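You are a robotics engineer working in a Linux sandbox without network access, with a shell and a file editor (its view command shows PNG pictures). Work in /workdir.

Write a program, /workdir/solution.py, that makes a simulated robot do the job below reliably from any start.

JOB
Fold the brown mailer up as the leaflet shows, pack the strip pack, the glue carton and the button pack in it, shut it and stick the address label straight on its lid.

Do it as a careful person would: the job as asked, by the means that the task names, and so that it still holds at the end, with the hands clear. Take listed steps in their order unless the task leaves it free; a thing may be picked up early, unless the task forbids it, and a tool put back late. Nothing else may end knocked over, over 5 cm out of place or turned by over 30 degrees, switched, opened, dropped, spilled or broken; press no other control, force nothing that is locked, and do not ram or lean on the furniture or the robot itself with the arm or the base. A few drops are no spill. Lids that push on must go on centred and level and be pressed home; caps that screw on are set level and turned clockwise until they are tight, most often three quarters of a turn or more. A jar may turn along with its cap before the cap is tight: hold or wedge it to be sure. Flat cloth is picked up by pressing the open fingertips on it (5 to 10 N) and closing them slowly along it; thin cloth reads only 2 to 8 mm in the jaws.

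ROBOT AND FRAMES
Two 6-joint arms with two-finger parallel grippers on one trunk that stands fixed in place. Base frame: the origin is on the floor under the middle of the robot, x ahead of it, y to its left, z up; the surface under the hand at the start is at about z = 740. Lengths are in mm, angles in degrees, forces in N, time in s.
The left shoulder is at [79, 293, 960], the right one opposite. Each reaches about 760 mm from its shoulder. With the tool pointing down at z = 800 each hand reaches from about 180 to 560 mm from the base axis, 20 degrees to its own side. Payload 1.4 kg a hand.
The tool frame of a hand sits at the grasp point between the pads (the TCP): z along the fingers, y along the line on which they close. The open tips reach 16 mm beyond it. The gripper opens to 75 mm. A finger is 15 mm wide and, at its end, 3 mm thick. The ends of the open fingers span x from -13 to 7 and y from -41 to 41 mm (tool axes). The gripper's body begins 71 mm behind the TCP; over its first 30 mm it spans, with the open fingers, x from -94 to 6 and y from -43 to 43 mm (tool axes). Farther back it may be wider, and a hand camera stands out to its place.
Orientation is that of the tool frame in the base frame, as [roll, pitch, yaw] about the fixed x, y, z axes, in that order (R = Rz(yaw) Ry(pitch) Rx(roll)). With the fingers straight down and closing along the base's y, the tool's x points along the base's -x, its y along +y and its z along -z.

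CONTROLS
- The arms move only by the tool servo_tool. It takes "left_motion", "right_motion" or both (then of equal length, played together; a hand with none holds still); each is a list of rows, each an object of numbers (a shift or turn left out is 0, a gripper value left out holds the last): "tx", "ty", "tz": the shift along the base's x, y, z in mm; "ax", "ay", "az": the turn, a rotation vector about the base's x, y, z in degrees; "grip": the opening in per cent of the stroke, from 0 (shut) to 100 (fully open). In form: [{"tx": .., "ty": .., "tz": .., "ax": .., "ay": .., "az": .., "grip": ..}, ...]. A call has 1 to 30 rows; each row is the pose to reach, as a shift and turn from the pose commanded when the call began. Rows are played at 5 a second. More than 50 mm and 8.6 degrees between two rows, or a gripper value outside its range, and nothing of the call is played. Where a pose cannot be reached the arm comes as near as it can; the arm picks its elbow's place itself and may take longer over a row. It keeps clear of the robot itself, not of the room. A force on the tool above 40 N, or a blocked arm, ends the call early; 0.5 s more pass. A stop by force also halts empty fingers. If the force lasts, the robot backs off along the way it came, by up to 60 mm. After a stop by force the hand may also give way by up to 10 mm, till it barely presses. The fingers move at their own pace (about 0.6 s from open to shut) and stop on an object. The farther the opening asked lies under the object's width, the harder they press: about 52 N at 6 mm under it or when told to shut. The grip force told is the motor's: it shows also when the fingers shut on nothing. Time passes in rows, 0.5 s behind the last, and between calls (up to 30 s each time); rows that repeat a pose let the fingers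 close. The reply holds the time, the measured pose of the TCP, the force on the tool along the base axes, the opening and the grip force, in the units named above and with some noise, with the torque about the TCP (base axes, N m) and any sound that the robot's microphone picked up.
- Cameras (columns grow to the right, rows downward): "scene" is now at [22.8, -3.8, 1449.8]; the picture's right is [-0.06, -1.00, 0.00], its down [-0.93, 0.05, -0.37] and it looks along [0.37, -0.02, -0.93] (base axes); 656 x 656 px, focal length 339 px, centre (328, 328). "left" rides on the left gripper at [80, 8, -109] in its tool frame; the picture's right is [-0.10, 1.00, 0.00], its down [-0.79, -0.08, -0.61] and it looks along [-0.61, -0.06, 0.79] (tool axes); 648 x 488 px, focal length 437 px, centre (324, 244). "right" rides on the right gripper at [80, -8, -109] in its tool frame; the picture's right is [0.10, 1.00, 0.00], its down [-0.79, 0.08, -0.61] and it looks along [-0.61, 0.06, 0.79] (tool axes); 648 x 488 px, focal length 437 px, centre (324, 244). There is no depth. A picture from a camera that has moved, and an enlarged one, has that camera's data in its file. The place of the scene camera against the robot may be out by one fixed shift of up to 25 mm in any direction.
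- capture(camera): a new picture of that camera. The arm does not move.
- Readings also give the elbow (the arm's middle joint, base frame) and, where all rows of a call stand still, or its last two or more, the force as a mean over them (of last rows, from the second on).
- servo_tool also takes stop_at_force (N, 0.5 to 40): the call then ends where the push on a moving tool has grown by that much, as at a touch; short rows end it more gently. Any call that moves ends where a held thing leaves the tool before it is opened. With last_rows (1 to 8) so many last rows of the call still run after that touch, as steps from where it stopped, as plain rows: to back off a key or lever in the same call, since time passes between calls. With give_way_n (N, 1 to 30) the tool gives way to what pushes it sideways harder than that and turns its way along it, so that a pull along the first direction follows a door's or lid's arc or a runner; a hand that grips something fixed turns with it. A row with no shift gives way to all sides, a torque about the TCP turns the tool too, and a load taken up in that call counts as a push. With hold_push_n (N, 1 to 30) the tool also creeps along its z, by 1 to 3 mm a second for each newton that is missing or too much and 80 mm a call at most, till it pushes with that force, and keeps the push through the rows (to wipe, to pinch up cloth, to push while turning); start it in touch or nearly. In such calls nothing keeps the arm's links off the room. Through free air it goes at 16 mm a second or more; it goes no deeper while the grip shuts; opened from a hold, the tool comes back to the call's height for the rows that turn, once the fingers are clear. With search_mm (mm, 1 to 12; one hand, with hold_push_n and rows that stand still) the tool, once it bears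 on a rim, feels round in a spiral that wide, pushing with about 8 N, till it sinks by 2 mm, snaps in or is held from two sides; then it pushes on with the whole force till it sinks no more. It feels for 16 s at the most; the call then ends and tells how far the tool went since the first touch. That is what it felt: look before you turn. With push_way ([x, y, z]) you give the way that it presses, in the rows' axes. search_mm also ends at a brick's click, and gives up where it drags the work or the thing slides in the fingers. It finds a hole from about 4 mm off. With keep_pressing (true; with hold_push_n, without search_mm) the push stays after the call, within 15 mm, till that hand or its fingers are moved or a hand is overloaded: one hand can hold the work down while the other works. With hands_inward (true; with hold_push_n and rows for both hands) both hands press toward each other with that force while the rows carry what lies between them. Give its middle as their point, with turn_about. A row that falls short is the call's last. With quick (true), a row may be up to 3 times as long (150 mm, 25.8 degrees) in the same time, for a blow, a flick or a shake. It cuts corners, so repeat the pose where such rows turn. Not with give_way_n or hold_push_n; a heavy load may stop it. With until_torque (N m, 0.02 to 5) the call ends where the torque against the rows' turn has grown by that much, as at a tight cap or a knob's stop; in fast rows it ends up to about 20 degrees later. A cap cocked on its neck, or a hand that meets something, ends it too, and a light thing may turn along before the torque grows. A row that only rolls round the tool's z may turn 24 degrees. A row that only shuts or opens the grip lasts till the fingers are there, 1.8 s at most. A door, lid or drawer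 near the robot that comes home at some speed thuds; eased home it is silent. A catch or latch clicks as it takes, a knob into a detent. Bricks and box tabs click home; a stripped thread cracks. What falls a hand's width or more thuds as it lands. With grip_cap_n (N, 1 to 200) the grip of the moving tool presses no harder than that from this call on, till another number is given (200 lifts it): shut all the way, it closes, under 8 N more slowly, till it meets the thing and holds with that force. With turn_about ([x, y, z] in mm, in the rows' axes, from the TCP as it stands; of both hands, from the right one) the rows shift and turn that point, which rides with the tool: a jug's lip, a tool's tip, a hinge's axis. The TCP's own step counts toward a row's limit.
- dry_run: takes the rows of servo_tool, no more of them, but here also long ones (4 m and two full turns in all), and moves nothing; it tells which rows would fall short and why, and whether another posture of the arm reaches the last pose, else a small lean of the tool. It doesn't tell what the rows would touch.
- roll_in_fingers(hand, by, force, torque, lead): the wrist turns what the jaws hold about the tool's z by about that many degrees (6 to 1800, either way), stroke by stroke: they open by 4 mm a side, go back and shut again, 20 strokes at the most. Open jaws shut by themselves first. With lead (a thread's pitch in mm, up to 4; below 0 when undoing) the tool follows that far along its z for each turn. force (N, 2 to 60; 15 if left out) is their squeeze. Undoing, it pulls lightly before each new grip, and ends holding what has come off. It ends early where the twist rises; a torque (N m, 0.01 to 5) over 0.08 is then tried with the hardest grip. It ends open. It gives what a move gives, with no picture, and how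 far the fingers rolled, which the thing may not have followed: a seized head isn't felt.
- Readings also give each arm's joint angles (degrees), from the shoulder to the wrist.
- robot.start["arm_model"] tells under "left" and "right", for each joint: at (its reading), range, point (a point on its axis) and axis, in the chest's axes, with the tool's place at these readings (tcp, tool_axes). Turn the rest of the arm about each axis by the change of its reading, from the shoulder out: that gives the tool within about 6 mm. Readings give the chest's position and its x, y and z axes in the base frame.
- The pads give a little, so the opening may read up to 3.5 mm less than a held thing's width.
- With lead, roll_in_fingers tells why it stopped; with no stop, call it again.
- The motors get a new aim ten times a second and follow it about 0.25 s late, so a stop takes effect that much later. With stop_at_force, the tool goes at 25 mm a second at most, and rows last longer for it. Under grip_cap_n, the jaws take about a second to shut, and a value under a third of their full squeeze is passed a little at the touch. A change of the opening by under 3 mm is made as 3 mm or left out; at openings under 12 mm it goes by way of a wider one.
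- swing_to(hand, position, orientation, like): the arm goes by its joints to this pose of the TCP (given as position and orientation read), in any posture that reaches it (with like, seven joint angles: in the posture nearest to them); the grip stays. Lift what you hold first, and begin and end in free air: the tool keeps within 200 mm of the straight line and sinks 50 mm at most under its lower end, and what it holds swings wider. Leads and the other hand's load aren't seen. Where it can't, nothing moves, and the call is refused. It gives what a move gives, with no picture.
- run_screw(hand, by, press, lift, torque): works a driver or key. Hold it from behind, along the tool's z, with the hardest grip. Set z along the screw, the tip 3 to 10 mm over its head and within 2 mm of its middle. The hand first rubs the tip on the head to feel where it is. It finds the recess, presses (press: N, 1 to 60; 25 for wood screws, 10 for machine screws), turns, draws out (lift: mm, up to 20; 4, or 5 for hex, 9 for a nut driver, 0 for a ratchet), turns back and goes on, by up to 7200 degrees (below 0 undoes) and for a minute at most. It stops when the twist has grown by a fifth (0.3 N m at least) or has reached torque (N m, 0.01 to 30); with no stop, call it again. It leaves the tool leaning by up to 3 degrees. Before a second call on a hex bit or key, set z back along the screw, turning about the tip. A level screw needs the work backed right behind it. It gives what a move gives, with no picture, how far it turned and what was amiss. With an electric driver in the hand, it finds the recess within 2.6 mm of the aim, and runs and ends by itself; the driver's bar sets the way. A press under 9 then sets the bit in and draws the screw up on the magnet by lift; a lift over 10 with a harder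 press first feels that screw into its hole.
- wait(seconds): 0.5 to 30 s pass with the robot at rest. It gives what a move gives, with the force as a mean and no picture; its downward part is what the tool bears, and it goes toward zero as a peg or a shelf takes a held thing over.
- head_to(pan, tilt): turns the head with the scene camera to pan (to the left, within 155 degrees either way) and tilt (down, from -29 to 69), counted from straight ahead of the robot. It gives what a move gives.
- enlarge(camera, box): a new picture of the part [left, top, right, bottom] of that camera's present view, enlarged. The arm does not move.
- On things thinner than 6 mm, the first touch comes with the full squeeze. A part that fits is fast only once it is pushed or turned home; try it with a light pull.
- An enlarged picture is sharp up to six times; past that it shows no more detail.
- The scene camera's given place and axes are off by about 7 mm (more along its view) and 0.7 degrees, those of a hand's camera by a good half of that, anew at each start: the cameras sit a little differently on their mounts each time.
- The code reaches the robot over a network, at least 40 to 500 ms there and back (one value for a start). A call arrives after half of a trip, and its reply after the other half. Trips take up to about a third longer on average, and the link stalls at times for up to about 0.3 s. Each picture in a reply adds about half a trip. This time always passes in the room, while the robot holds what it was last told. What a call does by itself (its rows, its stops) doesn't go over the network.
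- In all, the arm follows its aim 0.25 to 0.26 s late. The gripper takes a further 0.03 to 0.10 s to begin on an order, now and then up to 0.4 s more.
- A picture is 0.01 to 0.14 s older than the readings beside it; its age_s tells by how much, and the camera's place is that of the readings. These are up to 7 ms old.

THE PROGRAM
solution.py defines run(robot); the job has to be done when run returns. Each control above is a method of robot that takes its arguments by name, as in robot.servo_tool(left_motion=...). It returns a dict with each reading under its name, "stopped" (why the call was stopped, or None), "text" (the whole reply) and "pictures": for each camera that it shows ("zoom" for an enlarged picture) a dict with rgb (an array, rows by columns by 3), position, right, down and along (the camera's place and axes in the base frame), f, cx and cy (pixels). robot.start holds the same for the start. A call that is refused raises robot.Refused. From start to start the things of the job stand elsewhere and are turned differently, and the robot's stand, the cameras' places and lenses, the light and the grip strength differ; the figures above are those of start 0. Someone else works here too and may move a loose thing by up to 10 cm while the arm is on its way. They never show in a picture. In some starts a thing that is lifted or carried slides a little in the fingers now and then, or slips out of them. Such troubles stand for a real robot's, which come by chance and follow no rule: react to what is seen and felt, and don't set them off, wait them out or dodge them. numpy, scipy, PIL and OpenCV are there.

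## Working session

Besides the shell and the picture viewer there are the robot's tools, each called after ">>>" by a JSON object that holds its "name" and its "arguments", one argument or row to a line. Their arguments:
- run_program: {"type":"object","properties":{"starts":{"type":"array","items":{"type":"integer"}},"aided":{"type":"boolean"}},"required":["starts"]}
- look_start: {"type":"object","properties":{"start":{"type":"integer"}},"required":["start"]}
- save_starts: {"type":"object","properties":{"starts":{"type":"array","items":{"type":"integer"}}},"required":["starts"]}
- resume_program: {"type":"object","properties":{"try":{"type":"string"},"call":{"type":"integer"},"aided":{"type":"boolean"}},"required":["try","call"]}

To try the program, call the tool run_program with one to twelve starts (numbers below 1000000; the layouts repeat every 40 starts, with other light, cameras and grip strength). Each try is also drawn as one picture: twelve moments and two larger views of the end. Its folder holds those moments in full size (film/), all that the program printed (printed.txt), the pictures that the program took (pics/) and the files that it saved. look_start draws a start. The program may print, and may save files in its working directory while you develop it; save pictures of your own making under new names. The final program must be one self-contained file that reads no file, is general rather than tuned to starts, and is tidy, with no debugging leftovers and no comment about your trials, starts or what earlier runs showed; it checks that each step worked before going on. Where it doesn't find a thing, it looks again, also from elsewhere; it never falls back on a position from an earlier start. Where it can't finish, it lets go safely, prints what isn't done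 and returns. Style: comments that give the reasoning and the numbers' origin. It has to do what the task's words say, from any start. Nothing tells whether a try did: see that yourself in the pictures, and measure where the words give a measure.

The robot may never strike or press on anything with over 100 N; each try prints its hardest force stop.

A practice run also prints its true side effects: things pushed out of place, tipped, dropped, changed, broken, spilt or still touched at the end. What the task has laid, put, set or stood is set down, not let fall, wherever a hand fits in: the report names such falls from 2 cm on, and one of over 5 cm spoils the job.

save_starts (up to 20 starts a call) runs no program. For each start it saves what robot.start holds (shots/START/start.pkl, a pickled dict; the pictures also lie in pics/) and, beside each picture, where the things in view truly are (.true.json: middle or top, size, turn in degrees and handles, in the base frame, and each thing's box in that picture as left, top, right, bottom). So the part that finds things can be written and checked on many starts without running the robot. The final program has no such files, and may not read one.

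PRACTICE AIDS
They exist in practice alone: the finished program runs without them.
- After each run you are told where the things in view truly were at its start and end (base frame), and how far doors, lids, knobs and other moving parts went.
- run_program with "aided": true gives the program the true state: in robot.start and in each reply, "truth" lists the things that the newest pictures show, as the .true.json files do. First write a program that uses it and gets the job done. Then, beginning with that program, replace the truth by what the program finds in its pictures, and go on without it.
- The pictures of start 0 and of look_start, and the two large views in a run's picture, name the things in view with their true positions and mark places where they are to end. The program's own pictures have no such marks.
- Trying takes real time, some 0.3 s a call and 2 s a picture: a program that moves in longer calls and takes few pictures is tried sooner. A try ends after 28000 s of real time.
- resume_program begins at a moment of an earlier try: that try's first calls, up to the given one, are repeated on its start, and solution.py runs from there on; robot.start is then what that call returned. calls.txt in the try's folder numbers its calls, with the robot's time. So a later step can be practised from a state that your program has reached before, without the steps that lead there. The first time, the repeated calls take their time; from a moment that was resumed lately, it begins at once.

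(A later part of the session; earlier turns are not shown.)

```bash
cd /workdir && wc -l src/*.py
```

```text
   169 src/a_geom.py
   175 src/b_arm.py
   243 src/c_rig.py
   307 src/d_see.py
   217 src/d_track.py
   483 src/e_fold.py
   234 src/f_pack.py
   244 src/h_plan.py
    93 src/k_job.py
   112 src/x_dev.py
  2277 total
```

```bash
cd /workdir && cat src/a_geom.py src/b_arm.py src/c_rig.py
```

```text
import re
from contextlib import suppress
from copy import copy
from functools import lru_cache, partial
from itertools import product
import time

import cv2
import numpy as np
from scipy.ndimage import binary_dilation, binary_fill_holes, distance_transform_edt, label as label_patches
from scipy.optimize import least_squares
from scipy.spatial.transform import Rotation

inv, norm = np.linalg.inv, np.linalg.norm
SIDES = LEFT, RIGHT = 1, -1     # a hand is named by the sign of y on its side
TABLE = 740.0


class Failed(Exception):
    """A step did not work; the text says which."""


# ---------------------------------------------------------------- geometry (mm, degrees)

def turn(vector):
    return cv2.Rodrigues(np.radians(np.asarray(vector, float)))[0]


def turn_vector(matrix):
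    return Rotation.from_matrix(matrix).as_rotvec(degrees=True)


def frame(origin=(0, 0, 0), axes=np.eye(3)):
    pose = np.eye(4)
    pose[:3, :3], pose[:3, 3] = axes, origin
    return pose


def flat(x, y, yaw, z=TABLE):
    return frame((x, y, z), turn((0, 0, yaw)))


def yaw_of(pose):
    return np.degrees(np.arctan2(pose[1, 0], pose[0, 0]))


def carry(pose, points):
    return np.asarray(points, float) @ pose[:3, :3].T + pose[:3, 3]


def unit(vector):
    return np.asarray(vector, float) / norm(vector)


def cos(angle):
    return np.cos(np.radians(angle))


def sin(angle):
    return np.sin(np.radians(angle))


def span(start, end, step):
    return np.linspace(start, end, int(np.ceil(abs(end - start) / step)) + 1)


def blend(a, b, share):
    """The pose that lies this share of the way from a to b."""
    twist = turn_vector(b[:3, :3] @ a[:3, :3].T)
    return frame(a[:3, 3] + share * (b[:3, 3] - a[:3, 3]), turn(share * twist) @ a[:3, :3])


def rows_needed(a, b, step, twist):
    far = norm(b[:3, 3] - a[:3, 3]) / step
    return int(np.ceil(max(far, norm(turn_vector(b[:3, :3] @ a[:3, :3].T)) / twist, 0.1)))


CELL = 4.0      # mm between the points of a view from above
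GRID = np.stack(np.meshgrid(np.arange(100, 1000, CELL), np.arange(-760, 760, CELL), indexing='ij'), 2)


def at_height(points, z):
    return np.concatenate([points, np.full((*np.shape(points)[:-1], 1), z)], -1)


def nudged(pose, change):
    return pose @ frame(change[:3], turn(change[3:]))


def on_map(values, points):
    cells = np.clip(np.round((points[..., :2] - GRID[0, 0]) / CELL), 0, np.array(values.shape) - 1)
    return values[tuple(np.moveaxis(cells.astype(int), -1, 0))]


# ---------------------------------------------------------------- the mailer
# Its frame: origin on the table under the middle of the floor panel, u (x) toward the lid,
# v (y) to the left. The outlines are those of the flat blank, measured in the pictures.

CARD = 2.8
FLOOR_U, FLOOR_V = 66.5, 108.3
LID_END = 269.1     # u of the tuck flap's crease
LID_TOP = 74        # height of the shut box


def both_halves(half):
    half = np.array(half, float)
    return np.vstack([half, (half * [1, -1])[::-1]])


def rectangle(length, width):
    return both_halves([(-length / 2, width / 2), (length / 2, width / 2)])


def blank():
    """name: (parent, a point of the crease, its axis, outline). Paired panels are (name, side)."""
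    panels = {
        'floor': (None, None, None, both_halves([(-66.5, 108.3), (66.5, 108.3)])),
        'front': ('floor', (-66.5, 0), (0, 1), both_halves([(-139, 105), (-66.5, 105)])),
        'back': ('floor', (66.5, 0), (0, -1), both_halves([(66.5, 105), (139.6, 105)])),
        'lid': ('back', (139.6, 0), (0, -1), both_halves([(139.6, 97.6), (269.1, 97.6)])),
        'tuck': ('lid', (269.1, 0), (0, -1),
                 both_halves([(269.1, 93), (315, 93), (326, 90), (333, 82), (335.5, 71)]))}
    ear = np.array([(69.5, 105), (137.5, 105), (134.5, 142), (121.5, 166), (73, 166), (69.5, 163)])
    wing = [(142, 97.6), (263, 97.6), (240, 161.5), (195, 161.5), (172, 145), (157, 131),
            (148, 119), (143.5, 108)]
    for s in (LEFT, RIGHT):
        for name, parent, crease, outline in (
                ('front ear', 'front', 105, ear * [-1, 1]), ('back ear', 'back', 105, ear),
                ('wing', 'lid', 97.6, wing),
                ('outer', 'floor', 108.3, [(-68, 108.3), (68, 108.3), (68, 181.3), (-68, 181.3)]),
                ('top', ('outer', s), 181.3, [(-64, 181.3), (64, 181.3), (64, 188.2), (-64, 188.2)]),
                ('inner', ('top', s), 188.2, [(-64, 188.2), (64, 188.2), (61.3, 258), (-61.3, 258)])):
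            panels[name, s] = (parent, (0, s * crease), (s, 0), np.array(outline, float) * [1, s])
    return panels


PANELS = blank()


@lru_cache(200)
def crease(name, angle):
    """The motion that folds a panel of the flat blank by this angle."""
    _, point, axis, _ = PANELS[name]
    pivot, fold = np.array([*point, CARD / 2]), turn(np.array([*axis, 0]) * angle)
    return frame(pivot - fold @ pivot, fold)


def panel_frames(pose, angles):
    # With its back crease bent a little the blank may rest on its lid, the floor tilted up.
    frames = {'floor': pose @ crease('back', -angles.get('tilt', 0))}
    for name, (parent, *_) in PANELS.items():
        if parent:
            frames[name] = frames[parent] @ crease(name, angles.get(name, 0))
    return frames


def outward(outline):
    """Unit normals of a convex outline's edges, pointing out."""
    along = np.roll(outline, -1, 0) - outline
    normals = along[:, ::-1] * [1, -1] / norm(along, axis=1)[:, None]
    return normals * np.sign(np.sum(normals * (outline - outline.mean(0)), 1))[:, None]


def slab_distance(pose, outline, thickness, points):
    """From points to a convex outline that is thickened along its frame's z (never too large)."""
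    local, normals = carry(inv(pose), points), outward(outline)
    beside = (local[..., :2] @ normals.T - np.sum(normals * outline, 1)).max(-1)
    above = np.abs(local[..., 2] - thickness / 2) - thickness / 2
    return np.hypot(np.maximum(beside, 0), np.maximum(above, 0))


# ---------------------------------------------------------------- one arm

JOINTS = [0, 1, 3, 4, 5, 6]     # the third of the seven readings is no joint
TIP = 16.0                      # the fingertips lie this far beyond the TCP
# Friction makes each joint trail its command by this much (measured in free moves).
LAG = np.array([0.35, 1.3, 0.95, 1.15, 1.1, 0.85])
# N m per radian with which the joints pull toward their command.
STIFFNESS = np.array([80, 80, 80, 10, 10, 10.0])
NOTHING = np.zeros((0, 3))


def hand_balls(gap):
    """Balls (x, y, z, radius) in the tool frame that cover the gripper and its camera."""
    balls = [(x, y, -63, 14) for x in (-82, -57, -31, -6) for y in (-32, -11, 11, 32)]
    balls += [(-44, 0, -95, 32), (-44, 0, -125, 32), (-80, 0, -90, 20), (-44, 0, -166, 40),
              (80, 0, -115, 20), (45, 0, -115, 9), (15, 0, -115, 9)]
    # A finger is a wedge: straight on the camera's side, sloping at 45 degrees on the other.
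    for z, back, thick, count in ((14, -4, 2.5, 2), (6, -12, 4, 2), (-4, -22, 7, 3),
                                  (-14, -33, 12, 3), (-26, -48, 17, 3), (-41, -85, 24, 4)):
        balls += [(x, side * (gap + thick) / 2, z, thick / 2) for side in (1, -1)
                  for x in np.linspace(back + thick / 2, 7 - thick / 2, count)]
    return np.array(balls, float)


class Arm:
    """Kinematics of one arm, for many postures at once, as it is read and as it truly stands."""

    load = NOTHING      # corners of what the hand carries, in the tool frame
    adrift = True       # whether its command is known only roughly
    push = 0            # how hard it is told to push
    effort = 1.0        # and the share of that push which the robot allows

    def __init__(self, side, start):
        self.name = 'left' if side == LEFT else 'right'
        model, chest = start['arm_model'][self.name], np.array(start['chest position'])
        self.zero = np.array(model['at'])[JOINTS]
        self.limits = np.array(model['range'])[JOINTS].T
        self.points = np.array(model['point'])[JOINTS] + chest
        self.axes = np.array([unit(model['axis'][j]) for j in JOINTS])
        self.home = frame(model['tcp'] + chest, turn(turn_vector(np.array(model['tool_axes']).T)))
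        # Rows: joint offsets, sag per N m of weight, shift and turn of the foot and of the camera.
        self.error = np.zeros((4, 6))
        self.gap = start[self.name + '_finger_gap']
        self.resync(start)

    def joints(self, reading):
        return np.array(reading[self.name + '_joint angles'])[JOINTS]

    def resync(self, reading):
        """Take the command to be where the arm stands."""
        self.aim, self.drag = self.joints(reading), np.zeros(6)
        self.ordered = (self.aim, 0)
        self.command = self.nominal(self.aim)[0][0]

    def nominal(self, q):
        """Tool poses, joint points and joint axes by the robot's own model."""
        q = np.atleast_2d(q)
        spin, shift = np.tile(np.eye(3), (len(q), 1, 1)), np.zeros((len(q), 3))
        points, axes = [], []
        for point, axis, angle in zip(self.points, self.axes, (q - self.zero).T):
            points.append(spin @ point + shift)
            axes.append(spin @ axis)
            skew = np.cross(np.eye(3), axis)
            spin = spin @ (np.eye(3) + sin(angle)[:, None, None] * skew
                           + (1 - cos(angle))[:, None, None] * (skew @ skew))
            shift = points[-1] - spin @ point
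        poses = np.tile(np.eye(4), (len(q), 1, 1))
        poses[:, :3, :3], poses[:, :3, 3] = spin, shift
        return poses @ self.home, np.stack(points, 1), np.stack(axes, 1)

    def true(self, q, error=None):
        """The same with the calibrated errors."""
        offset, sag, foot = (self.error if error is None else error)[:3]
        poses, points, axes = self.nominal(q)
        # Rough masses (kg) of the links beyond each joint: only the load's shape matters.
        centres = [points[:, 1:3].mean(1), points[:, 2:4].mean(1), points[:, 4], points[:, 5],
                   (poses @ [-35, 0, -100, 1])[:, :3]]
        weight = np.zeros((len(poses), 6))
        for last, (mass, centre) in enumerate(zip((1.2, 0.9, 0.45, 0.4, 0.75), centres), 2):
            lever = np.cross(axes[:, :last], centre[:, None] - points[:, :last])
            weight[:, :last] -= 9.81e-3 * mass * lever[..., 2]
        poses, points, axes = self.nominal(q + offset + sag * weight)
        base = frame(self.points[0] + foot[:3], turn(foot[3:])) @ frame(-self.points[0])
        return base @ poses, carry(base, points), axes @ base[:3, :3].T

    def camera(self, q, given, error=None):
        """The true pose of the hand's camera, from the one that comes with its picture."""
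        error = self.error if error is None else error
        return nudged(np.squeeze(self.true(q, error)[0] @ inv(self.nominal(q)[0])) @ given, error[3])

    def solve(self, goals):
        """Joint readings at which the tool truly has these poses, and by how much it misses."""
        goals = np.array(goals)
        out = goals[:, :2, 3] - self.points[0, :2]
        q = np.tile([0, 35, 90, 50, 90, 0.0], (len(goals), 1))
        q[:, 0] = -np.degrees(np.arctan2(out[:, 1], out[:, 0]))
        short, busy = np.full(len(q), np.inf), np.arange(len(q))
        for _ in range(30):
            poses, points, axes = self.true(q[busy])
            twist = turn_vector(goals[busy, :3, :3] @ poses[:, :3, :3].transpose(0, 2, 1))
            # A degree of twist counts like 3 mm.
            miss = np.hstack([goals[busy, :3, 3] - poses[:, :3, 3], 3 * twist])
            slope = np.concatenate([np.radians(np.cross(axes, poses[:, None, :3, 3] - points)),
                                    3 * axes], 2)
            step = np.linalg.solve(slope @ slope.transpose(0, 2, 1) + 0.02 * np.eye(6),
                                   slope @ miss[..., None])[..., 0]
            step /= np.maximum(1, np.abs(step).max(1, keepdims=True) / 30)
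            moved = np.clip(q[busy] + step, self.limits[0] + 3, self.limits[1] - 3) - q[busy]
            q[busy], short[busy] = q[busy] + moved, norm(miss, axis=1)
            busy = busy[np.abs(moved).max(1) > 0.05]
            if not len(busy):
                break
        return q, short

    def slack(self, q, miss):
        """How far these postures are from the joints' limits, a degree counting like 3 mm.
        A nearly straight elbow is hard to steer."""
        angles = np.minimum(q - self.limits[0] - (4, 4, 22, 4, 4, 4), self.limits[1] - 4 - q).min(1)
        return np.where(miss > 1, -10 - miss, 3 * angles)

    def balls(self, q, gap, as_read=False):
        """Centres (postures, balls, 3) and radii of balls round hand, wrist and both long links."""
        poses, points, axes = self.nominal(q) if as_read else self.true(q)
        hand = np.vstack([hand_balls(gap), np.insert(self.load, 3, 4, 1)])
        motor = points[:, 4] - 27 * axes[:, 4]
        links = [points[:, j] + share * (points[:, j - 1] - points[:, j])
                 for j in (3, 2) for share in (0, 0.2, 0.4, 0.6, 0.8)]
        centres = hand[:, :3] @ poses[:, :3, :3].transpose(0, 2, 1) + poses[:, None, :3, 3]
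        centres = np.concatenate([centres, np.stack([points[:, 4], motor, *links], 1)], 1)
        return centres, np.r_[hand[:, 3], 38, 40, [45] * len(links)]

    def levers(self, q):
        """Metres that the fingertips move for a radian of each joint, and the joints' axes."""
        poses, points, axes = self.nominal(q)
        return np.cross(axes, (poses @ [0, 0, TIP, 1])[:, None, :3] - points) / 1000, axes

    def give(self, way):
        """Millimetres by which a newton along this direction holds the fingertips back."""
        return 1000 * np.sum((self.levers(self.aim)[0] @ way) ** 2 / STIFFNESS)

    def wind(self, q, force):
        """How far the joints' commands must lie beyond q for the fingertips to push with force."""
        levers, axes = self.levers(q)
        wind = np.degrees(np.sum(levers * np.reshape(force, (-1, 1, 3)), 2) / STIFFNESS)
        # More than 21 degrees between tool and command would come near the robot's force stop.
        return wind / np.maximum(1, norm(wind[:, None] @ axes, axis=2) / 21)

    def order(self, q, force):
        """Aim at the posture q, the fingertips pushing with force: the joints' commands for that
        in free air, and what the push adds to them."""
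        # A joint that has moved 0.1 degrees one way is sliding that way against its friction.
        self.drag = np.clip(self.drag + (q - self.aim) / 0.1, -1, 1)
        self.aim, self.push = q, norm(force)
        self.effort = self.effort if self.push else 1.0
        self.ordered = (q + LAG * self.drag, self.wind(q, force)[0])
        return self.ordered

    def pose_for(self, free, wind):
        return self.nominal(np.clip(free + self.effort * wind, self.limits[0] + 0.3, self.limits[1] - 0.3))[0][0]

    def overdone(self, why):
        """Whether this stop only means that the push it was told to give is more than the robot allows."""
        least = 6 if f'({self.name} hand): the arm was blocked' in why else 12 if f'({self.name} hand): the force' in why else np.inf
        return self.push > least and self.effort > 0.6

    def row(self, pose, gap):
        """The row of servo_tool that commands this pose."""
        change = np.r_[pose[:3, 3] - self.command[:3, 3],
                       turn_vector(pose[:3, :3] @ self.command[:3, :3].T)]
        row = dict(zip(('tx', 'ty', 'tz', 'ax', 'ay', 'az'), change.tolist()))
        if gap is not None:
            row['grip'] = float(np.clip(gap / 0.75, 0, 100))
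        return row


# ---------------------------------------------------------------- moving both arms

TO_ROBOT, OUTWARD = (-1, 0, 0), (0, 1, 0)


def lean(sideways, forward=0):
    """Direction of a left hand's fingers that lean inward and away from the robot."""
    return np.array([sin(forward) * cos(sideways), -sin(sideways), -cos(forward) * cos(sideways)])


def tool(point, fingers, camera, offset=(2, 0, TIP)):
    """Tool pose with its point `offset` at `point`, given where fingers and camera side face."""
    z = unit(fingers)
    y = unit(np.cross(z, camera))
    axes = np.c_[np.cross(y, z), y, z]
    return frame(point - axes @ offset, axes)


def mirrored(side, pose):
    """Poses are written for the left hand; this gives the same for either."""
    flip = np.diag([1, side, 1, 1])
    return flip @ pose @ flip


def raised(pose, height):
    return frame((0, 0, height)) @ pose


def backed(pose, distance):
    return pose @ frame((0, 0, -distance))


def between(ours, theirs):
    """The clearance between two arms' balls; the small ones at the fingertips are left out."""
    (a, ra), (b, rb) = ((centres[:, radii > 8], radii[radii > 8]) for centres, radii in (ours, theirs))
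    squares = np.sum(a * a, 2)[..., None] + np.sum(b * b, 2)[:, None] - 2 * a @ b.transpose(0, 2, 1)
    return ((np.sqrt(np.abs(squares)) - rb).min(2) - ra).min(1)


def from_plate(centres, radii):
    """The plate that carries the arms reaches to x = 160, at z = 840 to 862; the hands must also
    keep 60 mm from the shoulders that stand on it."""
    x, y, z = np.moveaxis(centres, 2, 0)
    plate = np.hypot(np.maximum(x - 160, 0), np.maximum(np.abs(z - 851) - 11, 0)) - radii
    shoulder = norm([x - 60, np.abs(y) - 300, z - 960], axis=0) - 60 - radii
    return np.minimum(plate[:, :-5].min(1), shoulder[:, :-12].min(1))


def from_mailer(centres, radii, angles):
    return np.min([(slab_distance(pose, PANELS[name][3], CARD, centres) - radii).min(1)
                   for name, pose in panel_frames(np.eye(4), angles).items()], 0)


class Rig:
    """The two arms, what is known to stand round them, and the ways to move them."""

    clicks = 0      # heard so far
    holder = None   # (side, force) of a hand that presses the mailer on the table

    def __init__(self, robot):
        self.robot, self.reading = robot, robot.start
        self.arms = {side: Arm(side, robot.start) for side in (LEFT, RIGHT)}
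        self.box = None         # the mailer's pose
        self.angles = {}        # and the angles of its creases
        self.obstacles = {}     # name: (map of the distance from it, height of its top)
        self.scene_error = np.eye(4)
        self.cards = {}         # camera: the card's colour in its pictures
        self.packs = {}         # name: pose

    def pose(self, side):
        """Where the tool is meant to stand."""
        return self.arms[side].true(self.arms[side].aim)[0][0]

    def actual(self, side):
        arm = self.arms[side]
        return arm.true(arm.joints(self.reading))[0][0]

    def gap(self, side):
        return self.reading[self.arms[side].name + '_finger_gap']

    def expect(self, condition, trouble):
        if not condition:
            raise Failed(trouble)

    def play(self, sides, postures, gap=None, force=(0, 0, 0)):
        """Take one arm, or a pair, through these postures; gap and force may change by row."""
        if np.isscalar(sides):
            sides, postures = [sides], [postures]
        count = len(postures[0])
        forces = np.broadcast_to(force, (len(sides), count, 3))
        goals = [{side: (self.arms[side].order(q[k], push[k]), width)
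                  for side, q, push in zip(sides, postures, forces)}
                 for k, width in enumerate(np.broadcast_to(gap, count))]
        if self.holder and self.holder[0] in sides:
            self.holder = None
        if self.holder:
            # The table's friction alone does not hold the card: the holder pushes back as well.
            side, down = self.holder
            for goal, push in zip(goals, forces[0]):
                goal[side] = (self.arms[side].order(self.arms[side].aim, (*-0.55 * push[:2], -down)), None)
        while goals:
            goals = self.send(goals)

    def send(self, goals, **options):
        """One call of servo_tool toward these goals, {side: (order, gap)}; returns those left."""
        rows, reached, last = [], [], {side: self.arms[side].command for side in goals[0]}
        for k, goal in enumerate(goals[:30]):
            poses = {side: self.arms[side].pose_for(*order) for side, (order, _) in goal.items()}
            # servo_tool allows 30 rows of 50 mm and 8.6 degrees.
            parts = max(rows_needed(last[side], poses[side], 49, 8.4) for side in goal)
            rows += [{side: (blend(last[side], poses[side], (n + 1) / parts), gap)
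                      for side, (_, gap) in goal.items()} for n in range(parts)]
            reached += [k] * (parts - 1) + [k + 1]
            last = poses
        del rows[30:]
        self.reading = self.robot.servo_tool(**{
            self.arms[side].name + '_motion': [self.arms[side].row(*row[side]) for row in rows]
            for side in last}, **options)
        self.clicks += self.reading['text'].count('click')
        for side, (pose, gap) in rows[-1].items():
            self.arms[side].command = pose
            self.arms[side].gap = self.arms[side].gap if gap is None else gap
        why = self.reading['stopped'] or ''
        # Card that slides between the jaws counts as a lost load. That, or a push that is too hard,
        # ends the call and relaxes both hands, so both are sent on to where they were meant to be.
        if 'left the tool' in why or any(arm.overdone(why) for arm in self.arms.values()):
            for arm in self.arms.values():
                arm.effort *= 0.85 if arm.overdone(why) else 1
                arm.command, arm.adrift = arm.nominal(arm.joints(self.reading))[0][0], True
            row = min(int(re.search(r'row (\d+)', why)[1]), len(rows))
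            holding = {side: (arm.ordered, None) for side, arm in self.arms.items()}
            return [{**holding, **goal} for goal in goals[min(reached[row - 1], len(goals) - 1):]]
        if why or 'short by' in self.reading['text']:
            for side in self.arms if why else last:
                self.arms[side].resync(self.reading)
                self.arms[side].adrift = True
            self.holder = None
            raise Failed('an arm was stopped on its way')
        return goals[reached[len(rows) - 1]:]

    def follow(self, side, poses, gap=None, force=(0, 0, 0)):
        postures, miss = self.arms[side].solve(poses)
        if miss.max() > 2:
            raise Failed(f'the {self.arms[side].name} arm cannot reach its work')
        self.play(side, postures, gap, force)

    def line(self, side, goal, step=15, gap=None, force=(0, 0, 0)):
        """Straight to the goal, step mm a row."""
        start = self.pose(side)
        count = rows_needed(start, goal, step, 6)
        self.follow(side, [blend(start, goal, (k + 1) / count) for k in range(count)], gap, force)

    def stay(self, side, gap=None, force=(0, 0, 0), rows=2):
        self.play(side, [self.arms[side].aim] * rows, gap, force)

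    def settle(self, side):
        """The joints' friction varies: go on by what the tool still misses. Returns that shift."""
        miss = (self.pose(side) - self.actual(side)) @ (0, 0, TIP, 1)
        if norm(miss) < 3.5:
            return np.eye(4)
        self.line(side, frame(miss[:3]) @ self.pose(side), 6)
        return frame(miss[:3])

    def bear_down(self, side, force):
        self.stay(side, force=(0, 0, -force))
        self.holder = side, force

    def squeeze(self, side, force, rows=4):
        """Shut the jaws with no more than this force, which also caps all later grips."""
        goals = [{side: (self.arms[side].ordered, 0)}] * rows
        while goals:
            goals = self.send(goals, grip_cap_n=force)

    def keep_clear(self, name, cells, top):
        self.obstacles[name] = (CELL * distance_transform_edt(~cells), top)

    def room(self, side, postures, gap):
        """The clearance of an arm in these postures from each thing round it."""
        balls, other = self.arms[side].balls(postures, gap), self.arms[-side]
        gaps = {'arm': between(balls, other.balls(other.aim, other.gap)), **self.surroundings(*balls),
                'table': (balls[0][..., 2] - balls[1]).min(1) - TABLE}
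        if self.box is not None:
            gaps['mailer'] = from_mailer(carry(inv(self.box), balls[0]), balls[1], self.angles)
        return gaps

    def surroundings(self, centres, radii):
        gaps = {'plate': from_plate(centres, radii)}
        for name, (distances, top) in self.obstacles.items():
            gaps[name] = (np.hypot(on_map(distances, centres), np.maximum(centres[..., 2] - top, 0))
                          - radii).min(1)
        return gaps

    def parked(self, side):
        """Beside the mailer and high enough to pass over feeder, packs and side walls."""
        return mirrored(side, tool((330, 390, TABLE + 190), (sin(20), 0, -cos(20)), (-1, 0, 0)))

    def travel(self, side, goal, gap):
        """Through free air to the goal, by the route that keeps best clear of everything."""
        arm, best = self.arms[side], (-np.inf, None)
        start, width = self.pose(side), max(gap, arm.gap)
        ways = [(0, 0, 0), (0, 0, 50), (0, 0, 110), (-50, 0, 80), (0, side * 70, 60),
                (-60, side * 110, 110)]
        poses = [frame(way) @ end for end in (start, goal) for way in ways]
        stops, miss = arm.solve(poses + [self.parked(side)])
        if miss[len(ways)] > 2:
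            raise Failed(f'the {arm.name} arm cannot reach its work')
        stops[0] = arm.aim
        routes = [[0, k, *via, k + len(ways), len(ways)] for via in ([], [-1]) for k in range(len(ways))]
        for route in routes:
            path = [arm.aim]
            for q in stops[route[1:]]:
                path += list(np.linspace(path[-1], q, int(np.ceil(np.abs(q - path[-1]).max() / 5)) + 1)[1:])
            clear = np.min(list(self.room(side, path, width).values()), 0)
            # The arm cuts corners, so 30 mm are asked for, but less near the route's ends.
            tips = arm.true(path)[0][:, :3, 3]
            wanted = np.minimum(30, np.minimum(clear[0] + norm(tips - tips[0], axis=1) / 4,
                                               clear[-1] + norm(tips - tips[-1], axis=1) / 4))
            score = (clear - wanted).min() - len(path) / 10
            if score > best[0]:
                best = (score, path, clear)
            if (clear - wanted).min() > -1:
                break
        if best[2].min() < min(0, best[2][0], best[2][-1]) - 1:
            raise Failed(f'the {arm.name} arm has no free way')
        self.play(side, best[1], gap)

    def park(self, *sides):
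        for side in sides:
            self.travel(side, self.parked(side), self.arms[side].gap)
            self.anchor(side)

    def anchor(self, side):
        """Rows count from the last command, which the start and any stop leave uncertain by some
        millimetres. swing_to, in free air, sets it anew."""
        arm = self.arms[side]
        if arm.adrift:
            angles = Rotation.from_matrix(arm.command[:3, :3]).as_euler('xyz', degrees=True)
            with suppress(self.robot.Refused):
                self.reading = self.robot.swing_to(hand=arm.name, position=arm.command[:3, 3].tolist(),
                                                   orientation=angles.tolist(), like=np.insert(arm.aim, 2, 0).tolist())
                arm.adrift = False
```

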